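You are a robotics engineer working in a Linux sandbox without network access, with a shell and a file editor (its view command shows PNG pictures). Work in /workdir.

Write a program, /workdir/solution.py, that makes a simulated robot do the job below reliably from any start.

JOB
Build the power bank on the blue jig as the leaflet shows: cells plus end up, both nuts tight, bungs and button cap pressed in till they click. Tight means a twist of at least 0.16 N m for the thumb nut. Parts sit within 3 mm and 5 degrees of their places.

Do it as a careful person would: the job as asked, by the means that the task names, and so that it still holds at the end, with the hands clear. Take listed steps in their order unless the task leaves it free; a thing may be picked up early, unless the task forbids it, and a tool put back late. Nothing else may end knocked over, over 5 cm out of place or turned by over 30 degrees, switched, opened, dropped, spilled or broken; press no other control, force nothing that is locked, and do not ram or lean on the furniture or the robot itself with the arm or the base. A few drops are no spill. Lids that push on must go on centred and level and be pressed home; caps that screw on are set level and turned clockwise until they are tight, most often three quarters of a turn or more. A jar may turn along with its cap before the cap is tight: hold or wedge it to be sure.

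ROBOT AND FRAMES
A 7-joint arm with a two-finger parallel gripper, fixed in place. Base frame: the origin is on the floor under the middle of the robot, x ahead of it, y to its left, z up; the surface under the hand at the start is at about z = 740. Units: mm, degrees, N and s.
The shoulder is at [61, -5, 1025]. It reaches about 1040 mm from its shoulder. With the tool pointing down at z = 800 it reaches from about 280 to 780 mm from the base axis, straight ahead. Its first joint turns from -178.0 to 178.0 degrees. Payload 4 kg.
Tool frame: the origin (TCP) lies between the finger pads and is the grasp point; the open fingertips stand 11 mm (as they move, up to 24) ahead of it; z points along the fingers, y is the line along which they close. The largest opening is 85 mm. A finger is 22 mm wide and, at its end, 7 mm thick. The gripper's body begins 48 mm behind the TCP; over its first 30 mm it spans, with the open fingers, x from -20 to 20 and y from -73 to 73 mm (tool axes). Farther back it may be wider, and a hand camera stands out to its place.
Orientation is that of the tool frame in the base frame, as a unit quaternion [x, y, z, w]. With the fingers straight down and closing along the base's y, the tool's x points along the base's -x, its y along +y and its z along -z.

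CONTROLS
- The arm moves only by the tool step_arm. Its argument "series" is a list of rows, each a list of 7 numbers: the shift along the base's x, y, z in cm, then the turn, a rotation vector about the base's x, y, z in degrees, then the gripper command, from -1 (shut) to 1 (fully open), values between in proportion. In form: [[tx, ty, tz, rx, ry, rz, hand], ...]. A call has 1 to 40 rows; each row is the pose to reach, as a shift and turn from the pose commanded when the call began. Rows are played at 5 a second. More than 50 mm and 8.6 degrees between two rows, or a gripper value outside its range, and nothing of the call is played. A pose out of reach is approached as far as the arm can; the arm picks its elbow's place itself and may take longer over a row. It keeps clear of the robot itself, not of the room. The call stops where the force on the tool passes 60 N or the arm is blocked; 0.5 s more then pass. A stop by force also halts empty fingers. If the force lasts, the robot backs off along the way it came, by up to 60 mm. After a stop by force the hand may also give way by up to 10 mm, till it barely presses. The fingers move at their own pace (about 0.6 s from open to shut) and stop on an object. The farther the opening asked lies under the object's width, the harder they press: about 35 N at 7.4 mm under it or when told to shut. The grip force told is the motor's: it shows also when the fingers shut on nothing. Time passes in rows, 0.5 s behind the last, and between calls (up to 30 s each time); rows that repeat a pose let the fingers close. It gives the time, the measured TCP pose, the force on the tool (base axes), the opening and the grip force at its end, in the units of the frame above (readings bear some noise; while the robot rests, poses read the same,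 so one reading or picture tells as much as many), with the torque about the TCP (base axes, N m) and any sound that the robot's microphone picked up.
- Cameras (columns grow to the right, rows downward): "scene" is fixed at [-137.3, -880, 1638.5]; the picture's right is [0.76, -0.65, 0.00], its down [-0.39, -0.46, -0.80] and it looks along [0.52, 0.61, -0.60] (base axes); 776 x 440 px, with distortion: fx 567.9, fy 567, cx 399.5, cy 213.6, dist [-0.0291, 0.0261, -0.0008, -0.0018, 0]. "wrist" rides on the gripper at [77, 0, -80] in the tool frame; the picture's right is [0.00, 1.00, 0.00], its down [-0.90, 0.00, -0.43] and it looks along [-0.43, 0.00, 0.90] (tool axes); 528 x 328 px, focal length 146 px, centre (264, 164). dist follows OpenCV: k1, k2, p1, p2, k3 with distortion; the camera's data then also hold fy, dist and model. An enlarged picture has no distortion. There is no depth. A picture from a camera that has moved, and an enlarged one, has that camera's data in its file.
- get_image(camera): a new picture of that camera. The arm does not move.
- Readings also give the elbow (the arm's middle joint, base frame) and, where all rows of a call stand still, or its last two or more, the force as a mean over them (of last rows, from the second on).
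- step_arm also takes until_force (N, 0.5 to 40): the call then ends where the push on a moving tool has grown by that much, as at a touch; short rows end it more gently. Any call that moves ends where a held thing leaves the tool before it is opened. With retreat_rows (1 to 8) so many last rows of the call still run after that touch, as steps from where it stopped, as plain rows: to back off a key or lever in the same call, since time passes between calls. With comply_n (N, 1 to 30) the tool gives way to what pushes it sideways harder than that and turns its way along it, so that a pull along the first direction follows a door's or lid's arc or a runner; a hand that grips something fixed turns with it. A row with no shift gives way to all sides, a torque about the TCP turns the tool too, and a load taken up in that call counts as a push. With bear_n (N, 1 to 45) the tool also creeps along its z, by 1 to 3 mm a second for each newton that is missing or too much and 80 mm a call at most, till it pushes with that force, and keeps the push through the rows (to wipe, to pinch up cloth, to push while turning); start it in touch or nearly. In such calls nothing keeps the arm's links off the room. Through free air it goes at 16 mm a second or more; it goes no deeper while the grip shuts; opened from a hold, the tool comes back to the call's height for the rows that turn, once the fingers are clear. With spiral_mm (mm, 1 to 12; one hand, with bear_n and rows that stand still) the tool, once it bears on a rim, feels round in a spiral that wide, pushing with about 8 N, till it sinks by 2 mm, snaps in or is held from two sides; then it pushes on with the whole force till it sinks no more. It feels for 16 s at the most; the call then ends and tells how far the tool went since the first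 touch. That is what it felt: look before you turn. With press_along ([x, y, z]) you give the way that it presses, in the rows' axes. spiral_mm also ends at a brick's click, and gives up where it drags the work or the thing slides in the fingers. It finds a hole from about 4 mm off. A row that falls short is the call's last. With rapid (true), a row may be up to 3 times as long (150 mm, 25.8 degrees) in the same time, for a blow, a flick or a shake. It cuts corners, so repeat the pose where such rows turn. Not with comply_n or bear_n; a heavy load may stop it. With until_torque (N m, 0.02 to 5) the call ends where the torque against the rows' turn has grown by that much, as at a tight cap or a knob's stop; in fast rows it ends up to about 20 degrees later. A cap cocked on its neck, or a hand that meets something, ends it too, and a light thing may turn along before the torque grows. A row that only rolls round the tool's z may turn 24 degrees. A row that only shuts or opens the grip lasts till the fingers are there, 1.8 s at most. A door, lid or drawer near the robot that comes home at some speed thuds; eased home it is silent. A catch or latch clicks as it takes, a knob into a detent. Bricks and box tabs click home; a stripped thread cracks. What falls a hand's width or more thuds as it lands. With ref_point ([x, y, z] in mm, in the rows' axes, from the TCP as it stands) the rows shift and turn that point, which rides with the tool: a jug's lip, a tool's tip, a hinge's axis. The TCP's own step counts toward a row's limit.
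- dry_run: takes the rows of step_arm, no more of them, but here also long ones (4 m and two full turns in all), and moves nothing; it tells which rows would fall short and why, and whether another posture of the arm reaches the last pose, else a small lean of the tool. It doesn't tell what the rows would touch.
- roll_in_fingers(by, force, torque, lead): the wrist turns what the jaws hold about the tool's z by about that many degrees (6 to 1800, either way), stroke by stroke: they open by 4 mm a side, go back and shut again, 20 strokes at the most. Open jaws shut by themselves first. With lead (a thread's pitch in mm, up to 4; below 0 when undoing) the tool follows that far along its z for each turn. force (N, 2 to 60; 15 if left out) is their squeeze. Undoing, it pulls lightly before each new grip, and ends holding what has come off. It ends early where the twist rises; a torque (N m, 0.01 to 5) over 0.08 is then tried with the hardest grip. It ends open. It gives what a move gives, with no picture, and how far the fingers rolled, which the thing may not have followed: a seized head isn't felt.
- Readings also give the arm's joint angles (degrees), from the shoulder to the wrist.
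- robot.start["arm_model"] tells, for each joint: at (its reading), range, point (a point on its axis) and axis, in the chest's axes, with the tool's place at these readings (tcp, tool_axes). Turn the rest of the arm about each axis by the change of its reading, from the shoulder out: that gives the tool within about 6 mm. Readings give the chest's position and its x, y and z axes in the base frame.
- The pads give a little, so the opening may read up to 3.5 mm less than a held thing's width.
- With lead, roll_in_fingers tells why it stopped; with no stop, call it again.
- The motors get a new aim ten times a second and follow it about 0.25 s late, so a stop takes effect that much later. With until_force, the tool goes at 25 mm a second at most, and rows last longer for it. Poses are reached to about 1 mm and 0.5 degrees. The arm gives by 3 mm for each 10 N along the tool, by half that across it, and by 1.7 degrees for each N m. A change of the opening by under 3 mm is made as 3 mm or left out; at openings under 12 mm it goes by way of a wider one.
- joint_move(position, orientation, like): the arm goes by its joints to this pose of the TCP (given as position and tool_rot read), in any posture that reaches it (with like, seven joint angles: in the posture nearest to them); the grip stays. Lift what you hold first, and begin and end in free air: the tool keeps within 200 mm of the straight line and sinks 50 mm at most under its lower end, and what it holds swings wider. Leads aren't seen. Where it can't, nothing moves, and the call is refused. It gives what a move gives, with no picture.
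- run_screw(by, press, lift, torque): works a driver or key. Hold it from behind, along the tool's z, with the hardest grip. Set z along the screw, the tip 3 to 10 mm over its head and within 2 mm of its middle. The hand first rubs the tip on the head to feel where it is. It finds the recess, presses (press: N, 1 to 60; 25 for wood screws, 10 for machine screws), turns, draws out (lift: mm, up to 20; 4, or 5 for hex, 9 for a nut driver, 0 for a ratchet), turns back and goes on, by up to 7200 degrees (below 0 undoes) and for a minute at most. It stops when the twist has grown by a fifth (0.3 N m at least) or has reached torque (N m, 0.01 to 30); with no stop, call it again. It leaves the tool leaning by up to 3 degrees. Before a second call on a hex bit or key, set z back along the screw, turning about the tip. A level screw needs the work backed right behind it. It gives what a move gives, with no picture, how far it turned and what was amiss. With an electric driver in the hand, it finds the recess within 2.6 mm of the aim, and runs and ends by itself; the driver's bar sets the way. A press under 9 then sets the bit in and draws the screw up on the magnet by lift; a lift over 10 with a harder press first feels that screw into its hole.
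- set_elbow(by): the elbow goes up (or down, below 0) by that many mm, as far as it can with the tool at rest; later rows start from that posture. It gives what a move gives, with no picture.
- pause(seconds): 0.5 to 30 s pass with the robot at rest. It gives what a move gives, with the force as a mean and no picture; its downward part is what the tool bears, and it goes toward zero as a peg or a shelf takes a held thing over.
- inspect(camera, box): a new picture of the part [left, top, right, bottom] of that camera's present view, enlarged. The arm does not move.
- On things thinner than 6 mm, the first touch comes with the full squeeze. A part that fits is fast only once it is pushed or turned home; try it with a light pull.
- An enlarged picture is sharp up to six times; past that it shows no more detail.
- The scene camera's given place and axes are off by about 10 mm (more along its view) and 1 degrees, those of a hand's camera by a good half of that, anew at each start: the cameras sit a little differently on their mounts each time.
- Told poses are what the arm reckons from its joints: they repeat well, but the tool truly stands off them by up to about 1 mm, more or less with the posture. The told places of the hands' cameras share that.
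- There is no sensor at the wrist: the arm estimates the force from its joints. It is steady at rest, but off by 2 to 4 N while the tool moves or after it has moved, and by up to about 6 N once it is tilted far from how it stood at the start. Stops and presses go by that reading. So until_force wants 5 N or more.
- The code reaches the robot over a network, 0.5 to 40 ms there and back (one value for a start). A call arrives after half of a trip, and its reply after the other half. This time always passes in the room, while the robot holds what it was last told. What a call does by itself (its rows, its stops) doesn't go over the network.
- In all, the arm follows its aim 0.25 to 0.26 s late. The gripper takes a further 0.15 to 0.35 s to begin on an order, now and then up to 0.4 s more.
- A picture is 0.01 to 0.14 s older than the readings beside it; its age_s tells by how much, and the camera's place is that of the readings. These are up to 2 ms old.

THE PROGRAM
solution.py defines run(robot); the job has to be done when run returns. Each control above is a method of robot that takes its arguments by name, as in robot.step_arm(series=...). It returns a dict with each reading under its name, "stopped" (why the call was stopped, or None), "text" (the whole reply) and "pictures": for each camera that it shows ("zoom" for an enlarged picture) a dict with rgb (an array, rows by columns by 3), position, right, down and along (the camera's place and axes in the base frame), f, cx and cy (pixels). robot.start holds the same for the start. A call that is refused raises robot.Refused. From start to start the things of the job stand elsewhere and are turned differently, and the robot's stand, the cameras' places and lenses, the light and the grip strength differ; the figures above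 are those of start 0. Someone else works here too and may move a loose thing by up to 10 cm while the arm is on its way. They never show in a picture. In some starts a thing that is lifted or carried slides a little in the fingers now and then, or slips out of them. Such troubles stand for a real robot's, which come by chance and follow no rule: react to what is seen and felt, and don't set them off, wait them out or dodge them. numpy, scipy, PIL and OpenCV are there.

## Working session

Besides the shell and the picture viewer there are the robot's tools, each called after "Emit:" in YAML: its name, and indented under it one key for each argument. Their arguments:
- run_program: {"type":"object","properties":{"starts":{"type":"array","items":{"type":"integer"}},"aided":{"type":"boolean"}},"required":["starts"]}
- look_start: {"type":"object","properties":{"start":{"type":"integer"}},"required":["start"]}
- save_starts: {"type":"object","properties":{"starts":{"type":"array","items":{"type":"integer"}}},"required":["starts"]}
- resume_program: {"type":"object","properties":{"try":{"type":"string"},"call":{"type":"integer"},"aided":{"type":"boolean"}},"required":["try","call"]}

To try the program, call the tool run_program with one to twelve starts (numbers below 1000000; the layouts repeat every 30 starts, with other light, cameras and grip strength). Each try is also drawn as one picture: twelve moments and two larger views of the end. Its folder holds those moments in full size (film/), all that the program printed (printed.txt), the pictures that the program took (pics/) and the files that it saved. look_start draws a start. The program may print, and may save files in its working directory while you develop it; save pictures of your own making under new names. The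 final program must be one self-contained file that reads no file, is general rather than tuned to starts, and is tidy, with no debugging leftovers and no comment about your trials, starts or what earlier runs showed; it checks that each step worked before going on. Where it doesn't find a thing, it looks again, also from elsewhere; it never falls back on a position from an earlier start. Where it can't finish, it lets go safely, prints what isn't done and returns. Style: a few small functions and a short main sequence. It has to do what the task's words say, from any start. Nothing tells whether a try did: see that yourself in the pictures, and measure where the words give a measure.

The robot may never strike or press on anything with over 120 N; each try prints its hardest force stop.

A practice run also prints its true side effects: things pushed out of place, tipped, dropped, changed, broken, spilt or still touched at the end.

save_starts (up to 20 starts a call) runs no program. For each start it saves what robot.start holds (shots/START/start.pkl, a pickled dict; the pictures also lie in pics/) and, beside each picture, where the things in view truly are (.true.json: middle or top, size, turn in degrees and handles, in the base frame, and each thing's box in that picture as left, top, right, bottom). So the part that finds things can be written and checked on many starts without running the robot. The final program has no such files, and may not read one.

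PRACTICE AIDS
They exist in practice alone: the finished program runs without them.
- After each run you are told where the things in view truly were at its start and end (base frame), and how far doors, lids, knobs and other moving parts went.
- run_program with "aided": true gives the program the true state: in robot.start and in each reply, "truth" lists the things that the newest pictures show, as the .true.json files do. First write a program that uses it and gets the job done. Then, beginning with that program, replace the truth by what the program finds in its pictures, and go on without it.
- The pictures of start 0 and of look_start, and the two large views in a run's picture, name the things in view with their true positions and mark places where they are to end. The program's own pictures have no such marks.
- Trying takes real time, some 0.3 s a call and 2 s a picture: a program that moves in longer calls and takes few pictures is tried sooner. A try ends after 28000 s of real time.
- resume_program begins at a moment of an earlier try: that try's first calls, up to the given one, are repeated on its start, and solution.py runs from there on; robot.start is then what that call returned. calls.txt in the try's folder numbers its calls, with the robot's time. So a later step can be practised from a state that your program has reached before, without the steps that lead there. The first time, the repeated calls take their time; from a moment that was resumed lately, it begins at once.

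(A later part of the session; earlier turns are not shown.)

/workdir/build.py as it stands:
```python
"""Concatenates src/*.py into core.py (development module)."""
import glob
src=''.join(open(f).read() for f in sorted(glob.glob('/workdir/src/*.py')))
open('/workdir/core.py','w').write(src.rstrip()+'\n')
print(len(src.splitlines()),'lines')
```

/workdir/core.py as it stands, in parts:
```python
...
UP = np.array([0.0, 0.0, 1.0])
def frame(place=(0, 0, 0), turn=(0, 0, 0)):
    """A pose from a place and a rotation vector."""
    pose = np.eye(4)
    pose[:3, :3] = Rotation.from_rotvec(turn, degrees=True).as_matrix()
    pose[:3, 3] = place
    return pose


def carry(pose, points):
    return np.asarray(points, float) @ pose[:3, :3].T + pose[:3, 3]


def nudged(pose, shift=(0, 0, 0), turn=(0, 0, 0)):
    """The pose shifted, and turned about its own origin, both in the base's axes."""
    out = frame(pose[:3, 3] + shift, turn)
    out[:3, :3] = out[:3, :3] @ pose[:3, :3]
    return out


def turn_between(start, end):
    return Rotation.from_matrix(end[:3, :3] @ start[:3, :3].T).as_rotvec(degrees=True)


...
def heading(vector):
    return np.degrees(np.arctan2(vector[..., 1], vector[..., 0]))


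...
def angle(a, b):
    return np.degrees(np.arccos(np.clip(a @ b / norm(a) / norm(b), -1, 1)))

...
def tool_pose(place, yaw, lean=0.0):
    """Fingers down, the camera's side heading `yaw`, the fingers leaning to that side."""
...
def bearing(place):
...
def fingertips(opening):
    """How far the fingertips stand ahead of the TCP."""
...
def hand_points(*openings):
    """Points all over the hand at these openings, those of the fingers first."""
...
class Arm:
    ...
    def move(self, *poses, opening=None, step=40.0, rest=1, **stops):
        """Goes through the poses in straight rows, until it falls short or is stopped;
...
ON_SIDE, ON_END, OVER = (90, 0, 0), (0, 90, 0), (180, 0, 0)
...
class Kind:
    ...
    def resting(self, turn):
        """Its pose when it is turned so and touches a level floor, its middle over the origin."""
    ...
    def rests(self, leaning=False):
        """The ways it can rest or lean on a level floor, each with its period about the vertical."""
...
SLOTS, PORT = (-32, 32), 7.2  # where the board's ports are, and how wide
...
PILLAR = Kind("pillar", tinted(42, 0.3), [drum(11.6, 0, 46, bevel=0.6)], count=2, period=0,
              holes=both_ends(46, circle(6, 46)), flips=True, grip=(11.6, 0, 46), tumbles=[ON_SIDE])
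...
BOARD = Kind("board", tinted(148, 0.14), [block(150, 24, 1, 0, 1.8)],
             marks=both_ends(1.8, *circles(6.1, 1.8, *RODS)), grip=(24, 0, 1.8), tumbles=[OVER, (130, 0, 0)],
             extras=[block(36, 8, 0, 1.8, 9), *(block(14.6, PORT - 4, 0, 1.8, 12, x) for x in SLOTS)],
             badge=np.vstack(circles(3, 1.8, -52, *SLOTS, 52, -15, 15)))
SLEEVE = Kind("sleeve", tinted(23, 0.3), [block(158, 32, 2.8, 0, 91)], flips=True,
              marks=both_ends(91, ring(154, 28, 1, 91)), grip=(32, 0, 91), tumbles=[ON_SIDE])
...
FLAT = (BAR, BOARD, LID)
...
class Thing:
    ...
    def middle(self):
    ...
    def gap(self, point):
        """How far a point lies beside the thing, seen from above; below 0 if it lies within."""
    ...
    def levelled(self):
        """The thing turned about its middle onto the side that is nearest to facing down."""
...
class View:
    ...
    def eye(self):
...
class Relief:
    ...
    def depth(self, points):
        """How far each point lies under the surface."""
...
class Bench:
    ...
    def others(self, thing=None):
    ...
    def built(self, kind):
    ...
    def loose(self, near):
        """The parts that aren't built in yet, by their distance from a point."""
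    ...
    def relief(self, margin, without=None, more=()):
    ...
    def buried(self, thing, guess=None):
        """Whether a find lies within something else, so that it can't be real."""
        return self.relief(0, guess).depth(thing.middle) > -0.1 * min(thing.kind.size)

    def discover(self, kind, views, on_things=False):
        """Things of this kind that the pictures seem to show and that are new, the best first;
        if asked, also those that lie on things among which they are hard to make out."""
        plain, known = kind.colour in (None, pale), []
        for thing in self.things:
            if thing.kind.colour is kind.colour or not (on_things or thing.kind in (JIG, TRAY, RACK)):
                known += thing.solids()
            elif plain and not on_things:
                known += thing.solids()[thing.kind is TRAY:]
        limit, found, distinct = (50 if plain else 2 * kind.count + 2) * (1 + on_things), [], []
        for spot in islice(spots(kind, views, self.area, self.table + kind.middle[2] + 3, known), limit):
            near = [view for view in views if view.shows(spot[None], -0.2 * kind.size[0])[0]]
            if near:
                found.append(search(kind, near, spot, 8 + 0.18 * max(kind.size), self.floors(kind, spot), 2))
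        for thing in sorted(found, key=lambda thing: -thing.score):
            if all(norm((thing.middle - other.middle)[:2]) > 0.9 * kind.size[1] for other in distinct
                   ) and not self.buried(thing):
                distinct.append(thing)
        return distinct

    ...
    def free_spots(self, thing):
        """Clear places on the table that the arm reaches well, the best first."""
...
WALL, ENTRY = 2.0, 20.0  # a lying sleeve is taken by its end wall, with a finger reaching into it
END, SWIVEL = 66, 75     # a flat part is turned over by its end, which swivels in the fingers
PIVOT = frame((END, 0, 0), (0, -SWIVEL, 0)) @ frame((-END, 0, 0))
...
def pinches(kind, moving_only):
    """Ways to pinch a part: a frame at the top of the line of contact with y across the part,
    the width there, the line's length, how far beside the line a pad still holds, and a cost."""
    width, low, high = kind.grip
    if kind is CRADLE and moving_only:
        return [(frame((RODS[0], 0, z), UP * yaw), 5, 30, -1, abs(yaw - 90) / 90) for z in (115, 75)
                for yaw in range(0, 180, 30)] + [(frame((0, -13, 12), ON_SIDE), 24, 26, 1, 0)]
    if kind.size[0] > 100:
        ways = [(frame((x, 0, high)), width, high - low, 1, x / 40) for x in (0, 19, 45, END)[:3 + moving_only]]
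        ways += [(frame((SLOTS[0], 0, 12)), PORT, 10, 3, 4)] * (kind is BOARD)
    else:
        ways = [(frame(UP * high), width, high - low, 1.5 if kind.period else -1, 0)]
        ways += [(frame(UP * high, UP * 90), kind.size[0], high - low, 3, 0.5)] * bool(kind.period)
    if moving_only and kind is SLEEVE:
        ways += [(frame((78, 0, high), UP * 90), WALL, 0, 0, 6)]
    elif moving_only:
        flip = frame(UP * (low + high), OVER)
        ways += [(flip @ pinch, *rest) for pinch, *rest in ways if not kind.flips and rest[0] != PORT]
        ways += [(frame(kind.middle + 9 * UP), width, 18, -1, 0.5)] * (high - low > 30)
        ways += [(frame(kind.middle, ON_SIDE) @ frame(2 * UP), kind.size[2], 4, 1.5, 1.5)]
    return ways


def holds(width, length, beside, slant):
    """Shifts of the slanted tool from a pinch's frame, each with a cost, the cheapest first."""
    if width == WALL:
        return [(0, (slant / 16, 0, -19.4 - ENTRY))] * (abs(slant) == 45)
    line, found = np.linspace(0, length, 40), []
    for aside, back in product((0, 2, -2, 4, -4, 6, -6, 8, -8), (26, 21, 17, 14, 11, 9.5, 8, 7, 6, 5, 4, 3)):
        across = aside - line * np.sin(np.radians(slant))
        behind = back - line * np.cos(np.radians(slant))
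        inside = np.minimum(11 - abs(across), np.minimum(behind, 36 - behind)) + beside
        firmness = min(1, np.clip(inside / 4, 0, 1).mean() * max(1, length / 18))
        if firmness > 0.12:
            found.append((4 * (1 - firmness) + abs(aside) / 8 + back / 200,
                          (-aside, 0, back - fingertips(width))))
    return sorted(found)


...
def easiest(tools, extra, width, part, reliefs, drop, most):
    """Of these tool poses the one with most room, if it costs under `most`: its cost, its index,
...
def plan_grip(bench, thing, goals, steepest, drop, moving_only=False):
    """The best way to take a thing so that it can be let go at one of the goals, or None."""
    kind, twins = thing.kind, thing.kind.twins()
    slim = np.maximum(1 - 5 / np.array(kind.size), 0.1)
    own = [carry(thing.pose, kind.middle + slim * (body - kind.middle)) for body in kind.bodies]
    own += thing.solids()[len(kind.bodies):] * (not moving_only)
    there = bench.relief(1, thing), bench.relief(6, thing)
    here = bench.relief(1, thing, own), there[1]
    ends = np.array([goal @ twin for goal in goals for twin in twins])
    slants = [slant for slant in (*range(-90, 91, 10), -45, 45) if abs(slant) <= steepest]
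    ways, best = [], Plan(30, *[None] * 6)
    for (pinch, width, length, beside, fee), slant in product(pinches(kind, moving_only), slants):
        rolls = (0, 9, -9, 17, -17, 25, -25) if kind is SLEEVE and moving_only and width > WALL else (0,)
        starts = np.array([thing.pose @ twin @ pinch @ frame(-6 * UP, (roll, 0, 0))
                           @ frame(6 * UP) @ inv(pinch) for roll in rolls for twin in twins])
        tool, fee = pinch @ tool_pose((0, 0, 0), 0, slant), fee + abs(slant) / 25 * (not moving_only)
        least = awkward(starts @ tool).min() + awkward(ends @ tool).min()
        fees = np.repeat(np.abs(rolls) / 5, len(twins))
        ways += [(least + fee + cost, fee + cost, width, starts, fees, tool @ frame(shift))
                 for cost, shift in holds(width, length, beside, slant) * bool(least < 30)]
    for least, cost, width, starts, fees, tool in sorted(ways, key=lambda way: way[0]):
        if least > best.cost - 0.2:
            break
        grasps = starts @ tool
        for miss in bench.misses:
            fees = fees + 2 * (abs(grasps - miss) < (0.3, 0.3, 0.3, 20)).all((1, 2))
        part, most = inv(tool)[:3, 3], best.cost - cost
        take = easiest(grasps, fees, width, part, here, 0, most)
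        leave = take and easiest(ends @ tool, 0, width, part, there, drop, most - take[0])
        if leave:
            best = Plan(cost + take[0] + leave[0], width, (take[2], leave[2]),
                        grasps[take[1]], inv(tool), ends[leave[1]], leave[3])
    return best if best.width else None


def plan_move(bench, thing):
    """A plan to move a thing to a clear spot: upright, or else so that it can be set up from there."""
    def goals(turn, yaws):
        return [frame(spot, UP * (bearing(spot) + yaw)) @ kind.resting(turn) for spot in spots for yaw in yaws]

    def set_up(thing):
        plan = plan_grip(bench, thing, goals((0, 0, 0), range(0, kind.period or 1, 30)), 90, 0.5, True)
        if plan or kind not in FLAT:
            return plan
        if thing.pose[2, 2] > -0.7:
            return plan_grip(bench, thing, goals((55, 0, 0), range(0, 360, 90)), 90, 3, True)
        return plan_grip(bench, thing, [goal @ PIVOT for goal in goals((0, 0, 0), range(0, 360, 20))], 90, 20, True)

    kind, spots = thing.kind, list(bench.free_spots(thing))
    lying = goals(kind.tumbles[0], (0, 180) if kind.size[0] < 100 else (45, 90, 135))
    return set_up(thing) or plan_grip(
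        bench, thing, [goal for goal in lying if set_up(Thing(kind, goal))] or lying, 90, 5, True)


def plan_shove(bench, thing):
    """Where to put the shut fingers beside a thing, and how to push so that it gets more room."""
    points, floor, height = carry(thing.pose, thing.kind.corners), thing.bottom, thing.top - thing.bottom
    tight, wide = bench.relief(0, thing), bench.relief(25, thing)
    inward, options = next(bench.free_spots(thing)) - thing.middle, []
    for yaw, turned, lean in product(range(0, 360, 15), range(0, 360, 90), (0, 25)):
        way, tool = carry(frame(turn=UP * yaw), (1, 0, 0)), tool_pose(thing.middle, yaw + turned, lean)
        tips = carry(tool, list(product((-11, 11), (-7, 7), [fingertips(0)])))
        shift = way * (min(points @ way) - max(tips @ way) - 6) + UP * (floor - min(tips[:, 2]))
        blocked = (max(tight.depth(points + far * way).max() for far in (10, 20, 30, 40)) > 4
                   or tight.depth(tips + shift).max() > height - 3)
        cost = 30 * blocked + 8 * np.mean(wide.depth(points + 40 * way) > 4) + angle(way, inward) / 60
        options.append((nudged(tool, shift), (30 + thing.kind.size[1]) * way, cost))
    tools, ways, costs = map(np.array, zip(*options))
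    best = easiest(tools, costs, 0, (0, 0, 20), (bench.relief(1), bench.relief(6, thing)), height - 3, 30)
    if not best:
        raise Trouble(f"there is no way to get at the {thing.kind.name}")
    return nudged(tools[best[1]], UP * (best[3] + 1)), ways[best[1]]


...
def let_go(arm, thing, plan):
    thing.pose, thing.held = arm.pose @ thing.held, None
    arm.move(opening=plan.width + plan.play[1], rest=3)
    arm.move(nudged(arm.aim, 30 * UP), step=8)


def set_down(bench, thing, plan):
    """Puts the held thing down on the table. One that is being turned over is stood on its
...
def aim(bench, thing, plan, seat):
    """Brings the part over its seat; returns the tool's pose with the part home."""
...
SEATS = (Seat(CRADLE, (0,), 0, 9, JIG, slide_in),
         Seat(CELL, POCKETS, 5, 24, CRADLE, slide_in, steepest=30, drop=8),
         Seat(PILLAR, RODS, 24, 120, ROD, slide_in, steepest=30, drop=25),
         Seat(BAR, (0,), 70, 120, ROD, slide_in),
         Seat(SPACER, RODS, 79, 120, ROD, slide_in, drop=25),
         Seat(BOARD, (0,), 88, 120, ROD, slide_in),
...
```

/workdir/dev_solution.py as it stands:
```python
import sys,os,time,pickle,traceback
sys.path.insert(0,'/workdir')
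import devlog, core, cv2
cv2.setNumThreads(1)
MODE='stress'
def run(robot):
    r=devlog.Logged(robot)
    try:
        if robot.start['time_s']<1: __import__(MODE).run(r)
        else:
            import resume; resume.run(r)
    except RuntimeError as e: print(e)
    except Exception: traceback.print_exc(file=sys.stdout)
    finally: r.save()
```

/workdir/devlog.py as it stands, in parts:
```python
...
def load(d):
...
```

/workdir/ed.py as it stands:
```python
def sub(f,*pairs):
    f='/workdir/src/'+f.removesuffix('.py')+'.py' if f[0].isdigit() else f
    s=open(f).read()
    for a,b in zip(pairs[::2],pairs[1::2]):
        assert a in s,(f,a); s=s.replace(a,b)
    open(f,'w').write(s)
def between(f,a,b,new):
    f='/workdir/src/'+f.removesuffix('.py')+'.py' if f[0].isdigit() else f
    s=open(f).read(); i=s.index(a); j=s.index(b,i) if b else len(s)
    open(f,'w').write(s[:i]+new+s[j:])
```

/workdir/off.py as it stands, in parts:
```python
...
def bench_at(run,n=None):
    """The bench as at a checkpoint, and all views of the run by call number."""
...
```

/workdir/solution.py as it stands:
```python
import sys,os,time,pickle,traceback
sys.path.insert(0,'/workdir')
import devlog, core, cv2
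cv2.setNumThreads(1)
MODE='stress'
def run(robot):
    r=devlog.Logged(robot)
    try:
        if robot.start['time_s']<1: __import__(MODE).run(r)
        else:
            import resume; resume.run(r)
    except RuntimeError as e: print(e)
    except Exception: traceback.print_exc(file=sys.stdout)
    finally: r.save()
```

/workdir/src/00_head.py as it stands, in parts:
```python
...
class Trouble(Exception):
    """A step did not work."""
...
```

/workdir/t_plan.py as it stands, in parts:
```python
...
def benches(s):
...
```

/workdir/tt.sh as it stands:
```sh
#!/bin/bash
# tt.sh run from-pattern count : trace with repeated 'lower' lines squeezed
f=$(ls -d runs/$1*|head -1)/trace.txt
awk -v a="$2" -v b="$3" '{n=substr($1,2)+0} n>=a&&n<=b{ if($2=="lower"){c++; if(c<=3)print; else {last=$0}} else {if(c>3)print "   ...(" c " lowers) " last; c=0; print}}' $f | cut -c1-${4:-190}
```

```bash
cd /workdir && cat > /tmp/e2.py <<'EOF'
import sys; sys.path.insert(0,'/workdir')
from ed import *
sub('50_bench','> -0.1 * min(thing.kind.size)','> min(1.5, 0.1 * min(thing.kind.size))','else 2 * kind.count + 2) *','else 4 * kind.count) *')
between('60_plan','    if kind.size[0] > 100:\n        ways = [(frame((x, 0, high))','def holds(','''    if kind.size[0] > 100:
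        ways = [(frame((x, 0, high)), width, high - low, 1, x / 40) for x in (0, 19, 45, END)[:3 + moving_only]]
        ways += [(frame((SLOTS[0], 0, 12)), PORT, 10, 3, 4)] * (kind is BOARD)
    else:
        ways = [(frame(UP * high), width, high - low, 1.5 if kind.period else -1, 0)]
        ways += [(frame(UP * high, UP * 90), kind.size[0], high - low, 3, 0.5)] * bool(kind.period)
        ways += [(frame((5, 0, high)), width, high - low, 1.5, 1)] * bool(kind.period and moving_only)
    if moving_only and kind is SLEEVE:
        ways += [(frame((78, 0, high), UP * 90), WALL, 0, 0, 6)]
    elif moving_only:
        flip = frame(UP * (low + high), OVER)
        ways += [(flip @ pinch, *rest) for pinch, *rest in ways if not kind.flips and rest[0] != PORT]
        ways += [(frame(kind.middle + 9 * UP), width, 18, -1, 0.5)] * (high - low > 30)
        if kind is BOARD:
            return ways + [(frame((x, -12, high / 2), ON_SIDE), high, 12, 1.5, 1.5) for x in (-END, END)]
        ways += [(frame(kind.middle, ON_SIDE) @ frame(2 * UP), kind.size[2], 4, 1.5, 1.5)]
    return ways


''')
sub('60_plan','''    own = [carry(thing.pose, kind.middle + slim * (body - kind.middle)) for body in kind.bodies]
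''','''    own = [carry(thing.pose, kind.middle + slim * (body - kind.middle)) for body in kind.bodies if kind is not BOARD]
''','''        rolls = (0, 9, -9, 17, -17, 25, -25) if kind is SLEEVE and moving_only and width > WALL else (0,)
''','''        rolls = ((0, 9, -9, 17, -17, 25, -25) if kind is SLEEVE and moving_only and width > WALL
                 else (0, 38, -38) if width < WALL else (0,))
''','''        part, most = inv(tool)[:3, 3], best.cost - cost
        take = easiest(grasps, fees, width, part, here, 0, most)
''','''        part, most, spread = inv(tool)[:3, 3], best.cost - cost, 10 * (width < WALL)
        take = easiest(grasps, fees, width + spread, part, here, 0, most)
''','(take[2], leave[2])','(take[2] + spread, leave[2])')
between('60_plan','def plan_move(','def plan_shove(','''def plan_move(bench, thing):
    """A plan to move a thing to a clear spot: upright, or else so that it is nearer to being set up."""
    def goals(turn, yaws):
        return [frame(spot, UP * (bearing(spot) + yaw)) @ kind.resting(turn) for spot in spots for yaw in yaws]

    def set_up(thing):
        plan = plan_grip(bench, thing, goals((0, 0, 0), range(0, kind.period or 1, 30)), 90, 0.5, True)
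        if plan or kind not in FLAT:
            return plan
        if thing.pose[2, 2] > -0.7:
            return plan_grip(bench, thing, goals((55, 0, 0), range(0, 360, 90)), 90, 3, True)
        return plan_grip(bench, thing, [goal @ PIVOT for goal in goals((0, 0, 0), range(0, 360, 20))], 90, 20, True)

    @lru_cache
    def lying():
        poses = goals(kind.tumbles[0], (0, 180) if kind.size[0] < 100 else (45, 90, 135))
        return [pose for pose in poses if set_up(Thing(kind, pose))] or poses

    def advance(thing):
        return set_up(thing) or plan_grip(bench, thing, lying(), 90, 5, True)

    kind, spots = thing.kind, list(bench.free_spots(thing))
    plan = advance(thing)
    for goal in goals(turn_between(np.eye(4), thing.levelled().pose), range(0, 360, 60))[:12]:
        plan = plan or plan_grip(bench, thing, [goal], 90, 3, True)
        if plan and (plan.goal[2, :3] @ goal[2, :3] < 0.9 or advance(Thing(kind, plan.goal))):
            return plan
        plan = None
    return None


''')
sub('70_work','''    arm.move(nudged(arm.aim, 30 * UP), step=8)


def set_down''','''    arm.move(nudged(arm.aim, 30 * (UP - arm.aim[2, 1] * arm.aim[:3, 1])), step=8)


def set_down''')
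EOF
python /tmp/e2.py && python build.py && cat > t_chain.py <<'EOF'
"""Random drops near the jig; follows the chain of plans."""
from t_plan import *
from numpy.linalg import inv
def staged(s,kind):
    b=benches(s); base=b.jig.pose@C.frame((0,0,12)); b.jig.seated=True
    for seat in C.SEATS:
        L=[t for t in b.loose(C.SHOULDER) if t.kind is seat.kind]
        n=len(seat.places) if seat.kind is not kind else len(seat.places)//2
        for t,x in zip(L[:n],seat.places): t.pose=base@C.frame((x,0,seat.level)); t.seated=True
        if seat.kind is kind: return b,L[-1],seat,base@C.frame((seat.places[n],0,seat.level))
def dropped(b,t,rng,R,tight):
    kind=t.kind; rel=b.relief(0,t); wide=b.relief(8,t)
    while True:
        rest=kind.rests()[rng.integers(len(kind.rests()))][0]
        if kind in (C.BUNG,C.CAP,C.CELL,C.PILLAR) and rest[2,2]>.9 and rng.random()<.8: continue
        p=b.jig.middle+np.r_[rng.uniform(-R,R,2)*(1,1.4),0]; p[2]=b.table
        P=C.frame(p,C.UP*rng.uniform(0,360))@rest; pts=C.carry(P,kind.corners); m=pts.mean(0)
        pts=np.vstack([m+(pts-m)*f for f in np.linspace(0,1,12)]); h=rel.depth(pts*(1,1,0))
        if np.ptp(h)<1 and h.max()<b.table+26 and (not tight or wide.depth(pts*(1,1,0)).max()>h.max()+3):
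            t.pose=C.nudged(P,C.UP*(h.max()-b.table)); return
def chain(b,t,seat,g):
    o=[]
    for k in range(7):
        p=C.plan_grip(b,t,[g],seat.steepest,seat.drop)
        if p: return True,o+[f'IN{p.cost:.0f}']
        for other in b.loose(t.middle):
            if other.gap(t.middle)<35+other.top-b.table:
                m=C.plan_move(b,other)
                if m:
                    flat=m.goal@inv(C.PIVOT); other.pose=m.goal
                    if other.kind in C.FLAT and flat[2,2]>.99: other.pose=flat
                    elif other.kind in C.FLAT and .5<m.goal[2,2]<.7: other.pose=C.frame(np.r_[other.middle[:2],b.table],C.UP*C.heading(m.goal[:3,0]))
                    o+=[('' if other is t else other.kind.name[-4:])+f'mv{m.cost:.0f}>t{C.angle(m.goal[:3,2],C.UP):.0f}']; break
        else:
            try: tool,way=C.plan_shove(b,t)
            except C.Trouble: return False,o+['NOWAY']
            t.pose=C.nudged(t.pose,way*(1-6/norm(way))); pts=C.carry(t.pose,t.kind.corners); t.pose[2,3]+=b.relief(0,t).depth(pts).max(); o+=['shove']
    return False,o
def one(a):
    name,seed,tight=a; cv2.setNumThreads(1); kind=KINDS[name]; rng=np.random.default_rng(seed); s=[0,1,2,3,4,5,6,7,9,11,13,14,16,18][seed%14]
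    b,t,seat,g=staged(s,kind); dropped(b,t,rng,160,tight); d=f'{name[-6:]} #{seed} ({t.middle[0]-b.jig.middle[0]:.0f},{t.middle[1]-b.jig.middle[1]:.0f},{t.bottom-b.table:.0f}) t{C.angle(t.pose[:3,2],C.UP):.0f}'
    t0=time.time(); ok,o=chain(b,t,seat,g)
    return ok,len(o),f"{d} {' '.join(o)} {time.time()-t0:.0f}s"
if __name__=='__main__':
    from multiprocessing import Pool
    names=[k for k in KINDS if any(k.endswith(a) for a in sys.argv[1].split(','))]; seeds=eval(sys.argv[2]); R=[]
    for ok,n,o in Pool(2).imap(one,[(k,s,int(sys.argv[3])) for k in names for s in seeds]):
        R.append(ok)
        if not ok or n>int(sys.argv[4]): print('  ' if ok else 'XX',o,flush=True)
    print(sum(R),'of',len(R))
EOF
time timeout 570 python t_chain.py bung,board "range(12)" 0 0
```

```text
1586 lines
   board #0 (100,185,0) t180 mv0>t180 mv10>t75 IN4 34s
   board #1 (72,18,-0) t0 IN10 2s
   board #2 (-112,-30,0) t0 IN5 1s
   board #3 (-130,-30,-0) t0 IN5 1s
   board #4 (119,20,-0) t180 mv0>t180 mv10>t75 IN5 36s
   board #5 (99,7,0) t130 mv12>t55 IN4 2s
   board #6 (156,59,-0) t180 mv8>t75 IN4 3s
   board #7 (127,124,0) t130 mv12>t55 IN4 2s
   board #8 (156,-81,0) t130 mv12>t55 IN4 2s
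   board #9 (-68,46,0) t180 mv8>t75 IN4 3s
   board #10 (-115,182,-0) t130 mv13>t55 IN4 2s
   board #11 (143,55,-0) t180 mv0>t180 mv8>t75 IN4 32s
   bung #0 (-74,-206,0) t180 mv1>t180 mv7>t90 mv7>t0 IN2 11s
   bung #1 (144,-159,-0) t90 mv5>t0 IN3 1s
   bung #2 (-64,141,0) t180 mv1>t180 mv7>t90 mv7>t0 IN2 19s
   bung #3 (-84,135,-0) t180 mv1>t180 mv7>t90 mv7>t0 IN2 14s
   bung #4 (4,213,25) t90 mv6>t90 mv7>t0 IN2 6s
   bung #5 (99,7,0) t90 mv0>t90 mv5>t0 IN2 8s
   bung #6 (156,59,-0) t90 mv4>t0 IN2 1s
   bung #7 (127,124,0) t180 mv1>t180 mv5>t90 mv7>t0 IN2 12s
   bung #8 (156,-81,0) t90 mv7>t0 IN2 1s
   bung #9 (-68,46,0) t90 mv7>t0 IN2 1s
   bung #10 (-94,147,-0) t180 mv7>t90 mv7>t0 IN2 6s
   bung #11 (-113,192,-0) t90 mv5>t0 IN2 1s
24 of 24
real	1m46.187s
user	3m26.020s
sys	0m2.361s
```

```bash
cd /workdir && cat > /tmp/e2.py <<'EOF'
import sys; sys.path.insert(0,'/workdir')
from ed import *
between('60_plan','    plan = advance(thing)\n','def plan_shove(','''    plan = advance(thing)
    if plan:
        return plan
    same_side = goals(turn_between(np.eye(4), thing.levelled().pose), range(0, 360, 60))
    plan = plan_grip(bench, thing, same_side, 90, 3, True)
    better = (plan_grip(bench, thing, [goal], 90, 3, True) for goal in same_side if advance(Thing(kind, goal)))
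    return plan and next(filter(None, better), plan)


''')
EOF
python /tmp/e2.py && python build.py && time timeout 575 python t_chain.py bung,cap,nut,spacer,pillar,cell "range(20,36)" 1 3
```

```text
1586 lines
   spacer #29 (94,-152,-0) t90 lidmv1>t0 shove mv1>t90 IN10 27s
   spacer #31 (34,-119,-0) t90 oardmv9>t75 shove shove shove mv2>t90 IN10 51s
   on cap #21 (-37,-133,0) t90 shove mv2>t90 mv7>t0 IN3 14s
   on cap #26 (57,58,0) t90 shove shove shove shove mv7>t0 IN3 35s
   on cap #29 (-34,-54,12) t180 mv7>t180 mv7>t90 mv7>t0 IN3 17s
   on cap #34 (55,57,-0) t180 mv3>t180 mv7>t90 mv7>t0 IN3 16s
XX on cap #35 (26,34,12) t90 NOWAY 8s
   bung #21 (-89,-141,0) t180 mv3>t180 mv7>t90 mv7>t0 IN2 12s
XX bung #22 (29,-39,12) t180 NOWAY 6s
XX bung #23 (49,19,0) t90 NOWAY 7s
   bung #27 (39,-144,0) t90 shove mv2>t90 mv7>t0 IN2 12s
   bung #34 (55,57,-0) t180 mv3>t180 mv7>t90 mv7>t0 IN2 13s
93 of 96
real	4m21.713s
user	8m29.641s
sys	0m7.757s
```

```bash
cd /workdir && cat > /tmp/e2.py <<'EOF'
import sys; sys.path.insert(0,'/workdir')
from ed import *
between('60_plan','def plan_shove(',None,'''def plan_shove(bench, thing):
    """Where to put the shut fingers beside a thing, and how to push so that it gets more room."""
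    points, room = carry(thing.pose, thing.kind.corners), thing.top - thing.bottom - 3
    tight, wide, full = bench.relief(0, thing), bench.relief(25, thing), bench.relief(1)
    inward, steps, options = next(bench.free_spots(thing)) - thing.middle, np.arange(0, 91, 10), []
    for yaw, turned, lean in product(range(0, 360, 15), range(0, 360, 90), (0, 25, -25, 45)):
        way, tool = carry(frame(turn=UP * yaw), (1, 0, 0)), tool_pose(thing.middle, yaw + turned, lean)
        tips = carry(tool, list(product((-11, 11), (-7, 7), (fingertips(0), fingertips(0) - room))))
        tool = nudged(tool, way * (min(points @ way) - max(tips @ way) - 6) + UP * (thing.bottom - min(tips[:, 2])))
        hand, shifts = carry(tool, hand_points(0)[::5]), steps[:, None, None] * way
        rise, stuck = full.depth(hand).max() + 1, np.mean(tight.depth(points + shifts) > 4, axis=1)
        free = np.cumprod((stuck < stuck[0] + 0.15) & (tight.depth(hand + shifts).max(1) < max(rise, 0) + 1))
        costs = np.where(free & (steps > 10), 8 * np.mean(wide.depth(points + shifts) > 4, axis=1)
                         + 20 * stuck + abs(steps - 40) / 25, np.inf)
        options.append((tool, (steps[costs.argmin()] + 6) * way,
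                        costs.min() + angle(way, inward) / 60 + 30 * (rise > room)))
    tools, ways, costs = map(np.array, zip(*options))
    best = easiest(tools, costs, 0, (0, 0, 20), (full, bench.relief(6, thing)), room, 30)
    if not best:
        raise Trouble(f"there is no way to get at the {thing.kind.name}")
    return nudged(tools[best[1]], UP * (best[3] + 1)), ways[best[1]]


''')
EOF
python /tmp/e2.py && python build.py && time timeout 575 python t_chain.py bung,cap,spacer "(21,22,23,26,27,29,31,35)" 1 3;  cat > /tmp/d.py <<'EOF'
import sys; sys.path.insert(0,'/workdir')
from t_chain import *
D=pickle.load(open('runs/024_start41/checkpoints.pkl','rb')); b,V=bench_at('024_start41',max(D))
t=[t for t in b.loose(np.array([545,338,740])) if t.kind is C.PILLAR][0]
t.pose=C.frame((545,338,740),C.UP*62)@C.PILLAR.resting(C.ON_SIDE)
seat=C.SEATS[2]; g=b.built(C.CRADLE)[0].pose@C.frame((69,0,24))
print(chain(b,t,seat,g))
EOF
python /tmp/d.py
```

```text
1589 lines
   spacer #31 (34,-119,-0) t90 oardmv9>t75 shove shove IN9 35s
   on cap #29 (-34,-54,12) t180 mv7>t180 mv7>t90 mv7>t0 IN3 18s
XX on cap #35 (26,34,12) t90 NOWAY 8s
   bung #21 (-89,-141,0) t180 mv3>t180 mv7>t90 mv7>t0 IN2 12s
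XX bung #22 (29,-39,12) t180 NOWAY 6s
   bung #27 (39,-144,0) t90 shove mv2>t90 mv7>t0 IN2 12s
22 of 24
(True, ['shove', 'mv7>t0', 'IN1'])
real	1m36.855s
user	3m1.395s
sys	0m2.283s
```

```bash
cd /workdir && cat > /tmp/e2.py <<'EOF'
import sys; sys.path.insert(0,'/workdir')
from ed import *
sub('60_plan','''    for yaw, turned, lean in product(range(0, 360, 15), range(0, 360, 90), (0, 25, -25, 45)):
        way, tool = carry(frame(turn=UP * yaw), (1, 0, 0)), tool_pose(thing.middle, yaw + turned, lean)
''','''    for yaw, turned, lean in product(range(0, 360, 15), range(0, 360, 90), (0, 25, -25, 45, -45)):
        way = carry(frame(turn=UP * yaw), (1, 0, 0))
        tool = tool_pose(thing.middle, yaw + turned, lean) @ frame((lean / 12, 0, -fingertips(0)))
''')
EOF
python /tmp/e2.py && python build.py && python - <<'EOF'
import sys; sys.path.insert(0,'/workdir')
import core as C, numpy as np
np.set_printoptions(precision=1,suppress=True)
T=C.tool_pose((0,0,0),0,45)@C.frame((45/12,0,-C.fingertips(0)))
print(C.carry(T,[(11,0,24.3),(-11,0,24.3),(0,0,-100)]))
EOF
time timeout 575 python t_chain.py bung,cap "(22,23,26,27,35)" 1 3
```

```text
1590 lines
[[ 10.4   0.   10.4]
 [ -5.1  -0.   -5.1]
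 [-85.2   0.   90.5]]
XX on cap #35 (26,34,12) t90 NOWAY 8s
XX bung #22 (29,-39,12) t180 NOWAY 6s
XX bung #27 (39,-144,0) t90 shove shove shove shove shove shove shove 48s
7 of 10
real	1m16.532s
user	1m45.643s
sys	0m1.611s
```

```bash
cd /workdir && sed -i 's|frame((lean / 12, 0, -fingertips(0)))|frame((-lean / 9, 0, -fingertips(0)))|' src/60_plan.py && python build.py && cat > /tmp/d.py <<'EOF'
import sys; sys.path.insert(0,'/workdir')
from t_chain import *
for name,seed in (('bung',22),('button cap',35),('bung',27)):
    kind=KINDS[name]; rng=np.random.default_rng(seed); s=[0,1,2,3,4,5,6,7,9,11,13,14,16,18][seed%14]
    b,t,seat,g=staged(s,kind); dropped(b,t,rng,160,1)
    print(name, t.middle-b.jig.middle, [(o.kind.name,(o.middle-b.jig.middle).round(),round(o.gap(t.middle))) for o in b.others(t) if o.gap(t.middle)<60 and o.kind in (C.SLEEVE,C.TRAY,C.JIG,C.RACK,C.LEAFLET)])
    for k in range(4):
        try: tool,way=C.plan_shove(b,t)
        except C.Trouble: print('NOWAY'); break
        print(tool[:3,3]-b.jig.middle,tool[:3,2],tool[:3,0],way)
        t.pose=C.nudged(t.pose,way*(1-6/norm(way))); pts=C.carry(t.pose,t.kind.corners); t.pose[2,3]+=b.relief(0,t).depth(pts).max()
        if C.plan_move(b,t): print('ok'); break
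EOF
python /tmp/d.py
```

```text
1590 lines
bung [ 29.06 -39.2   14.  ] [('jig', array([ 0., -0.,  0.]), -13), ('sleeve', array([ 0.,  0., 62.]), 13)]
[ 41.84 -16.27  42.14] [-0.42 -0.   -0.91] [ 0.91 -0.   -0.42] [ -0. -86.   0.]
[  15.46 -141.81   30.67] [-0.21  0.37 -0.91] [ 0.45 -0.78 -0.42] [57.16 33.    0.  ]
ok
button cap [26.02 33.82 13.  ] [('jig', array([-0.,  0.,  0.]), -16), ('sleeve', array([ 0.,  0., 62.]), 10)]
[38.8  10.78 41.49] [-0.42 -0.   -0.91] [ 0.91 -0.   -0.42] [ 0. 86.  0.]
ok
bung [  39.2  -144.45    0.  ] [('jig', array([-0., -0., -0.]), 40), ('tray', array([  -7., -307.,   -1.]), 14)]
[  67.85 -144.45   25.15] [-0. -0. -1.] [ 1. -0.  0.] [-46.   0.   0.]
[  23.85 -144.45   27.22] [-0.  0. -1.] [-0. -1.  0.] [-26.   0.   0.]
[   3.85 -144.45   27.22] [-0.  0. -1.] [-0. -1.  0.] [-46.   0.   0.]
ok
```

```bash
cd /workdir && grep -n "checkpoint\|=====\|INJECT\|TROUBLE" runs/024_start35/trace.txt | tail -22; ./tt.sh 024_start35 560 640 170 | head -70
```

```text
163:[321] TROUBLE injected: the held thing left the tool
176:[352] checkpoint 352
177:[352] ===== board 0
184:[366] INJECT [582.4, -149.7, 914.3] 14.4
185:[367] TROUBLE injected: the held thing left the tool
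197:[387] checkpoint 387
198:[387] ===== sleeve 0
204:[402] INJECT [629.5, 264.9, 984.7] 23.2
205:[403] TROUBLE injected: the held thing left the tool
218:[435] checkpoint 435
219:[435] ===== lid 0
225:[450] INJECT [657.6, -206.2, 913.3] 23.2
226:[451] TROUBLE injected: the held thing left the tool
237:[471] checkpoint 471
238:[471] ===== thumb nut -69
253:[495] checkpoint 495
254:[495] ===== thumb nut 69
260:[510] INJECT [636.8, -63.2, 918.8] 14.0
261:[511] TROUBLE injected: the held thing left the tool
299:[600] TROUBLE the nut did not get tight
303:[609] TROUBLE the thumb nut has moved
327:[763] TROUBLE the thumb nut was not gripped
[564] held 0.63 shift [-0.5, 0.13, 0.84] turn [0.0, -0.09, 0.0] 22.0
[564] held 0.74 shift [-1.77, 0.05, 2.31] turn [-0.0, -3.9, -0.0] 22.0
[566] lower [1.23, -6.0] end [-0.19, 0.47, 0.01] True [0.4, -0.3, 0.8] [0.01, 0.04, 0.37] 22.0
[570] astray [77.2, 54.1, 85.4, 115.8, -63.3, 71.3, 88.2] [27.62, 25.77, 0.0, 114.06, -3.92, 35.79, 30.42] [0.36, -0.72, -0.26]
[580] measure nut(317.9,368.3,745.6 y-3.9 t0.3 s0.68) nut(317.9,368.3,745.6 y-4.2 t0.4 s0.68)
[580] plan 1.43 22.4 [11, 11] drop 0 tool z [-0.0, -0.0, -1.0] [-0.0, -0.0, -1.0] held [0.0, -0.0, 25.36]
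[582] hover nut(318.0,368.7,745.4 y-4.0 t0.2 s0.68) [0.05, 0.42, -0.12]
[584] lower [0] end [-0.17, -0.11, -0.0] False [0.6, 0.7, 0.2] [-0.03, 0.07, 0.15] 33.2
[585] grip 22.8 37.1 [0.5, 0.6, 0.1]
[589] held 0.76 shift [0.0, -0.02, -0.07] turn [0.0, 0.1, -0.0] 22.8
[589] held 0.77 shift [-0.29, 0.02, 0.25] turn [0.01, 1.27, 0.0] 22.8
[589] guide rod(545.5,74.2,861.0 y0.0 t0.0 s0.50) [-0.24, 0.98, 0.0]
[591] lower [11, 0] end [-0.16, 0.52, 0.29] False [0.4, 0.6, 1.9] [-0.15, -0.03, 0.16] 22.8
[592] roll [0.54, -0.58, -0.91]  | fingers rolled: 930.0 | strokes: 6
[593] roll [-0.56, 0.52, -0.31]  | fingers rolled: 900.0 | strokes: 6
[594] roll [-0.56, -0.18, 0.19]  | fingers rolled: 900.0 | strokes: 6
[595] roll [-0.86, 0.02, 1.69]  | fingers rolled: 900.0 | strokes: 6
[596] roll [-0.46, -0.88, 2.99]  | fingers rolled: 900.0 | strokes: 6
[597] roll [-0.36, 0.12, 5.89]  | fingers rolled: 900.0 | strokes: 6
[598] roll [0.34, -0.78, 8.39]  | fingers rolled: 720.0 | strokes: 5
[599] roll [0.64, 0.42, 10.89]  | fingers rolled: 0.0 | strokes: 0 | stopped: the grip shut on nothing
[600] TROUBLE the nut did not get tight
[606] measure nut(537.2,74.2,870.9 y170.2 t89.9 s0.42) nut(537.2,74.2,870.8 y169.6 t90.0 s0.42)
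[606] plan 1.58 12.0 [11, 11] drop 0 tool z [-0.0, 0.0, -1.0] [0.0, 0.0, -1.0] held [2.0, 6.0, 21.6]
[608] hover nut(539.7,71.2,870.9 y170.0 t89.9 s0.23) [2.5, -3.05, -0.0]
[609] TROUBLE the thumb nut has moved
[615] measure nut(533.8,79.5,751.1 y-178.8 t90.0 s0.27) nut(534.2,79.5,751.1 y-168.0 t57.3 s0.28)
[621] around nut(522.1,-368.4,766.2 y84.7 t90.0 s0.60)
[628] measure nut(526.9,-375.6,758.6 y90.2 t90.1 s0.22) nut(526.9,-375.7,758.4 y90.7 t89.3 s0.20)
[628] around nut(572.0,-365.7,766.2 y119.2 t90.0 s0.59)
[634] measure nut(576.7,-374.8,758.1 y89.7 t90.0 s0.22) nut(576.5,-375.1,757.7 y90.4 t87.1 s0.22)
[634] around nut(433.2,-273.4,750.2 y80.0 t89.9 s0.37)
[640] measure nut(434.8,-276.2,751.9 y63.6 t90.2 s0.27) nut(434.7,-276.1,751.9 y65.8 t85.9 s0.27)
```

```bash
cd /workdir && python - <<'EOF'
from ed import *
sub('/workdir/resume.py',"    return b\n","    exec(open('/workdir/resume.txt').read().partition('\\n')[2],dict(b=b,C=C))\n    return b\n")
sub('/workdir/dev_solution.py',"MODE='stress'","MODE='core'")
EOF
cp dev_solution.py solution.py; cat > resume.txt <<'EOF'
024_start35 495
t=[t for t in b.things if t.kind is C.NUT and not t.seated][0]; t.pose=C.frame((318,368,740))
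EOF
sed -n 578,582p runs/024_start35/calls.txt | cut -c1-150
```

```text
578 1271.6 s inspect
579 1274.7 s step_arm
580 1274.8 s inspect
581 1278.3 s step_arm
582 1278.3 s inspect
```

Emit:
resume_program:
  try: "024_start35"
  call: 580

```text
start 35: the program ran to its end; ended at 1941 s after 260 calls; force stops 0; side effects: none; picture: runs/025_start35/film.png
truly, at the start (base frame, mm): cell cradle middle [664.0, 209.0, 800.0], turned -28.0 degrees; round cell middle [556.0, 402.0, 772.0], turned 49.0 degrees; round cell middle [430.0, 268.0, 780.0], turned -49.0 degrees; round cell middle [422.0, 219.0, 780.0], turned 1.0 degrees; round cell middle [678.0, 422.0, 772.0], turned 144.0 degrees; round cell middle [479.0, 260.0, 780.0], turned 101.0 degrees; round cell middle [715.0, -12.0, 772.0], turned -114.0 degrees; brass pillar middle [408.0, 384.0, 763.0], turned -166.0 degrees; nylon spacer middle [625.0, -358.0, 752.0], turned -33.0 degrees; brass pillar middle [566.0, 367.0, 763.0], turned -171.0 degrees; contact bar middle [528.0, -208.0, 760.0], turned -89.0 degrees; booster board middle [593.0, -207.0, 762.0], turned -89.0 degrees; case sleeve middle [828.0, 360.0, 785.0], turned -131.0 degrees; port lid middle [658.0, -207.0, 760.0], turned -89.0 degrees; thumb nut middle [636.0, -63.0, 746.0], turned 52.0 degrees; thumb nut middle [699.0, -318.0, 754.0], turned -56.0 degrees
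truly, at the end (base frame, mm): cell cradle middle [546.0, 5.0, 812.0], turned -90.0 degrees; case sleeve middle [546.0, 4.0, 807.0], turned -90.0 degrees; port lid middle [545.0, 5.0, 857.0], turned -90.0 degrees; thumb nut middle [546.0, -64.0, 867.0], turned 13.0 degrees; thumb nut middle [546.0, 74.0, 867.0], turned -41.0 degrees; dust bung middle [545.0, 36.0, 862.0], turned 90.0 degrees; dust bung middle [545.0, -28.0, 862.0], turned -90.0 degrees; button cap middle [545.0, 5.0, 862.0], turned 121.0 degrees; cell stand middle [451.0, 240.0, 751.0], turned -99.0 degrees; leaflet middle [896.0, -79.0, 873.0], turned -89.0 degrees; kit board middle [597.0, -272.0, 749.0], turned -89.0 degrees
thumb nut: it found no thread; trying again
real time 922 cpu 25 MB 230 calls 260 pics 56
```

```bash
cd /workdir && ./tt.sh 025_start35 0 260 170 | head -90
```

```text
[0] ===== thumb nut 69
[6] measure nut(317.9,368.4,745.8 y-4.5 t0.5 s0.67) nut(317.9,368.4,745.8 y-4.8 t0.7 s0.67)
[6] plan 1.44 22.4 [11, 11] drop 0 tool z [0.0, -0.01, -1.0] [-0.0, -0.0, -1.0] held [0.0, -0.0, 25.36]
[8] hover nut(317.9,368.9,745.7 y-4.3 t0.5 s0.68) [0.01, 0.5, -0.11]
[10] lower [0] end [-0.08, -0.24, 0.16] False [0.2, 1.2, 1.0] [-0.24, 0.17, 0.09] 33.2
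[11] grip 22.8 37.1 [0.3, 1.2, 1.0]
[15] held 0.75 shift [-0.13, -0.0, -0.01] turn [0.0, 0.14, -0.0] 22.8
[15] held 0.77 shift [-0.45, 0.01, 0.37] turn [0.01, 1.43, 0.0] 22.8
[15] guide rod(545.6,74.3,861.0 y0.0 t0.0 s0.59) [-0.12, 1.0, 0.0]
[17] lower [11, 0] end [0.34, 0.36, 0.47] False [0.2, 1.4, 2.1] [-0.18, -0.11, 0.06] 22.8
[20] held 0.77 shift [-0.61, -0.0, 0.95] turn [0.01, 0.26, 0.0] 22.8
[20] held 0.81 shift [-0.85, 0.04, 1.23] turn [0.01, 1.88, 0.0] 22.8
[22] lower [1, -6] end [-0.14, 0.62, -0.27] True [0.9, 1.1, 0.9] [-0.18, 0.06, 0.05] 22.8
[25] TROUBLE it found no thread
[31] measure nut(318.2,368.3,745.6 y61.1 t179.9 s0.68) nut(318.2,368.3,745.6 y61.3 t179.6 s0.68)
[31] plan 5.25 22.4 [11, 11] drop 2.06 tool z [-0.24, 0.83, -0.5] [-0.35, -0.36, -0.87] held [-2.0, 0.0, 17.36]
[32] astray [-26.0, 85.6, -65.3, 122.0, 50.2, 10.6, 53.6] [16.09, 55.79, 0.0, 123.87, -89.86, 59.94, 179.75] [0.06, 0.35, -0.52]
[38] hover nut(317.8,368.6,745.5 y61.2 t179.9 s0.67) [-0.38, 0.3, -0.08]
[40] lower [0] end [0.21, 0.33, -0.25] False [1.0, -0.1, 1.6] [-0.15, 0.05, 0.36] 33.5
[41] grip 22.0 42.0 [1.1, 0.0, 1.6]
[45] held 0.64 shift [0.25, 0.04, 1.18] turn [0.0, -0.1, 0.0] 22.0
[45] held 0.68 shift [0.3, 0.04, 0.61] turn [-0.0, -2.93, 0.0] 22.0
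[47] lower [3.06, -6.0] end [0.54, -0.48, 0.26] True [0.4, 0.5, 0.9] [0.03, 0.1, -0.07] 22.0
[57] measure nut(373.4,-307.3,750.9 y-73.5 t89.9 s0.68) nut(373.4,-307.3,751.0 y130.0 t90.6 s0.63)
[57] plan 5.68 22.4 [11, 11] drop 0.34 tool z [0.45, 0.45, -0.77] [-0.13, 0.75, -0.64] held [-9.19, -0.0, 27.08]
[60] hover nut(373.1,-307.6,750.6 y-64.8 t90.0 s0.67) [-0.24, -0.33, -0.27]
[62] lower [0] end [0.19, -0.0, 0.15] False [1.1, 1.1, 0.8] [-0.15, 0.08, 0.22] 33.2
[63] grip 22.0 34.2 [1.0, 1.3, 0.8]
[67] astray [-15.2, 70.4, -53.9, 128.2, 4.1, -6.7, 86.4] [21.78, 51.16, 0.0, 129.35, 77.89, -50.11, 0.66] [-0.24, 0.03, -0.23]
[72] held 0.55 shift [-0.25, -0.07, 0.32] turn [-0.0, -0.07, -0.0] 22.0
[72] held 0.63 shift [-2.57, 0.11, 2.79] turn [0.0, -3.51, 0.0] 22.0
[74] lower [1.34, -6.0] end [-0.02, -0.68, 0.7] True [1.0, -0.3, 1.5] [0.03, 0.15, 0.32] 22.0
[78] astray [73.1, 41.9, 69.8, 115.4, -52.9, 56.9, 78.4] [27.81, 25.73, 0.0, 113.85, -3.89, 36.04, 30.33] [-0.59, -0.15, -0.49]
[88] measure nut(317.9,369.3,745.6 y100.5 t0.1 s0.68) nut(317.9,369.4,745.6 y100.1 t1.0 s0.67)
[88] plan 1.5 22.4 [11, 11] drop 0 tool z [0.0, -0.0, -1.0] [-0.0, -0.0, -1.0] held [0.0, -0.0, 25.36]
[90] hover nut(317.8,369.8,745.4 y100.0 t0.1 s0.68) [-0.05, 0.44, -0.13]
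[92] lower [0] end [0.02, -0.01, -0.41] False [1.5, 1.0, 0.4] [0.01, 0.29, 0.07] 33.2
[93] grip 22.8 36.4 [1.4, 1.0, 0.4]
[97] held 0.77 shift [-0.01, -0.02, -0.35] turn [0.0, 0.02, -0.0] 22.8
[97] held 0.77 shift [-0.43, -0.01, 0.1] turn [0.01, 0.82, 0.0] 22.8
[97] guide rod(545.6,74.2,861.0 y0.0 t0.0 s0.57) [-0.13, 0.93, -0.0]
[99] lower [11, 0] end [0.38, 0.13, 5.18] True [0.6, 0.6, 2.0] [-0.12, 0.07, 0.08] 22.8
[100] roll [-0.62, -0.07, 2.98]  | fingers rolled: 930.0 | strokes: 6
[101] roll [0.38, 0.43, 2.08]  | fingers rolled: 900.0 | strokes: 6
[102] roll [-0.02, 0.23, 1.68]  | fingers rolled: 331.0 | strokes: 4 | stopped: the twist at the wrist rose to the torque asked for
[103] roll [-0.42, 0.13, 1.68]  | fingers rolled: 1.0 | strokes: 2 | stopped: the twist at the wrist rose to the torque asked for
[106] confirm nut(545.3,74.0,865.6 y90.3 t0.0 s0.61) [-0.42, 0.71, -0.45]
[106] checkpoint 106
[106] ===== button cap 0
[113] measure cap(431.3,-282.4,747.4 y3.2 t0.2 s0.68) cap(431.3,-282.3,747.4 y4.5 t1.0 s0.67)
[113] plan 2.87 14 [11, 11] drop 0 tool z [-0.0, 0.0, -1.0] [-0.0, -0.0, -1.0] held [0.0, -0.0, 34.99]
[115] hover cap(431.6,-282.2,747.4 y3.3 t0.2 s0.68) [0.26, 0.12, -0.04]
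[117] lower [0] end [0.06, 0.12, 0.06] False [0.2, 0.2, 1.1] [0.03, -0.11, 0.02] 25.2
[118] grip 14.0 34.1 [0.1, 0.2, 1.2]
[121] held 0.62 shift [0.01, 0.0, 0.3] turn [0.0, -0.03, -0.0] 14.0
[121] held 0.54 shift [0.49, -0.1, -1.08] turn [-0.0, -11.86, -0.0] 14.0
[121] guide lid(545.5,4.9,856.0 y90.1 t0.0 s0.71) [-0.37, 0.68, 0.01]
[124] lower [6.5, -1.0] end [0.11, -0.14, 0.52] False [0.8, 0.7, 1.8] [-0.19, 0.27, 0.17] 14.0
[125] press [0.21, 0.36, -4.28] : [-0.1, 0.3, -4.5]
 snap stopped in row 10: it sank and bears again, or is held from two sides; the commanded pose is now the measured one
[128] confirm cap(545.0,5.3,861.5 y90.1 t0.0 s0.75) [-0.77, 1.05, -0.18]
[128] checkpoint 128
[128] ===== bung -32
[134] measure bung(431.3,-65.0,745.5 y-127.5 t90.6 s0.80) bung(431.3,-64.9,745.5 y-127.4 t91.6 s0.79)
[134] plan 0.93 19.0 [11, 11] drop 0 tool z [-0.13, 0.09, -0.99] [-0.15, -0.09, -0.98] held [6.89, 0.0, 20.28]
[136] hover bung(431.3,-64.9,745.5 y-127.8 t90.6 s0.80) [0.05, 0.06, -0.0]
[138] lower [0] end [-0.48, 0.36, -0.05] False [1.0, 1.5, 2.0] [-0.22, 0.01, 0.16] 29.6
[139] grip 18.8 37.0 [0.4, 0.9, 1.3]
[143] held 0.84 shift [0.07, -0.04, 0.16] turn [0.0, -0.08, -0.0] 18.8
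[143] held 0.86 shift [-0.21, -0.02, 0.5] turn [0.0, -0.62, -0.0] 18.8
[145] lower [1, -6] end [0.26, -0.54, 0.2] True [1.6, 0.2, 1.1] [0.03, 0.27, 0.0] 18.8
[155] measure bung(284.2,-389.6,745.5 y-60.8 t89.7 s0.80) bung(284.1,-389.6,745.5 y-60.7 t89.3 s0.79)
[155] plan 6.27 19.0 [11, 11] drop 0 tool z [0.75, 0.42, -0.5] [-0.29, -0.41, -0.87] held [0.0, -0.0, 32.35]
[157] astray [-121.8, 79.1, -56.1, 86.3, 3.6, 60.6, 112.5] [-92.92, 62.4, -0.0, 87.51, -48.39, 78.11, 154.38] [0.76, 0.18, -0.05]
[162] hover bung(284.4,-389.6,745.5 y-60.7 t89.7 s0.80) [0.29, -0.02, 0.0]
[164] lower [0] end [-0.33, -0.29, -0.16] False [0.9, 0.9, 1.3] [-0.23, 0.16, 0.1] 30.0
[165] grip 18.8 34.5 [1.0, 1.0, 1.4]
[169] held 0.84 shift [0.38, 0.05, 0.56] turn [-0.0, 0.06, 0.0] 18.8
[169] held 0.83 shift [0.32, 0.04, 0.54] turn [-0.0, 1.95, 0.0] 18.8
[171] lower [1, -6] end [0.06, 0.44, 0.02] True [0.9, 1.4, 1.3] [-0.12, 0.17, 0.07] 18.8
[180] measure bung(317.6,368.8,747.5 y-34.7 t0.5 s0.85) bung(317.6,368.8,747.5 y-34.7 t1.2 s0.84)
[180] plan 2.48 12 [11, 11] drop 0 tool z [-0.0, 0.01, -1.0] [-0.0, -0.0, -1.0] held [0.0, -0.0, 35.6]
[183] hover bung(317.7,368.6,747.4 y-35.0 t0.5 s0.83) [0.11, -0.18, -0.08]
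[185] lower [0] end [0.04, 0.13, 0.37] False [1.1, -0.2, 0.5] [0.09, 0.17, 0.13] 22.8
[186] grip 12.0 30.3 [1.1, -0.2, 0.2]
[190] held 0.66 shift [-0.19, 0.05, 0.08] turn [-0.0, 0.06, 0.0] 12.0
[190] held 0.68 shift [-0.09, 0.06, -0.05] turn [-0.0, 0.94, 0.0] 12.0
[190] guide lid(544.5,4.5,856.0 y90.1 t0.0 s0.42) [-1.28, 0.19, 0.01]
[193] lower [7, -1] end [0.48, -0.18, 5.72] True [0.0, 1.2, 2.0] [-0.17, 0.14, -0.02] 12.0
[194] press [0.08, -0.48, -4.58] : [-0.4, -0.4, -10.3 snap stopped in row 10: it sank and bears again, or is held from two sides; the commanded pose is now the measured o
```

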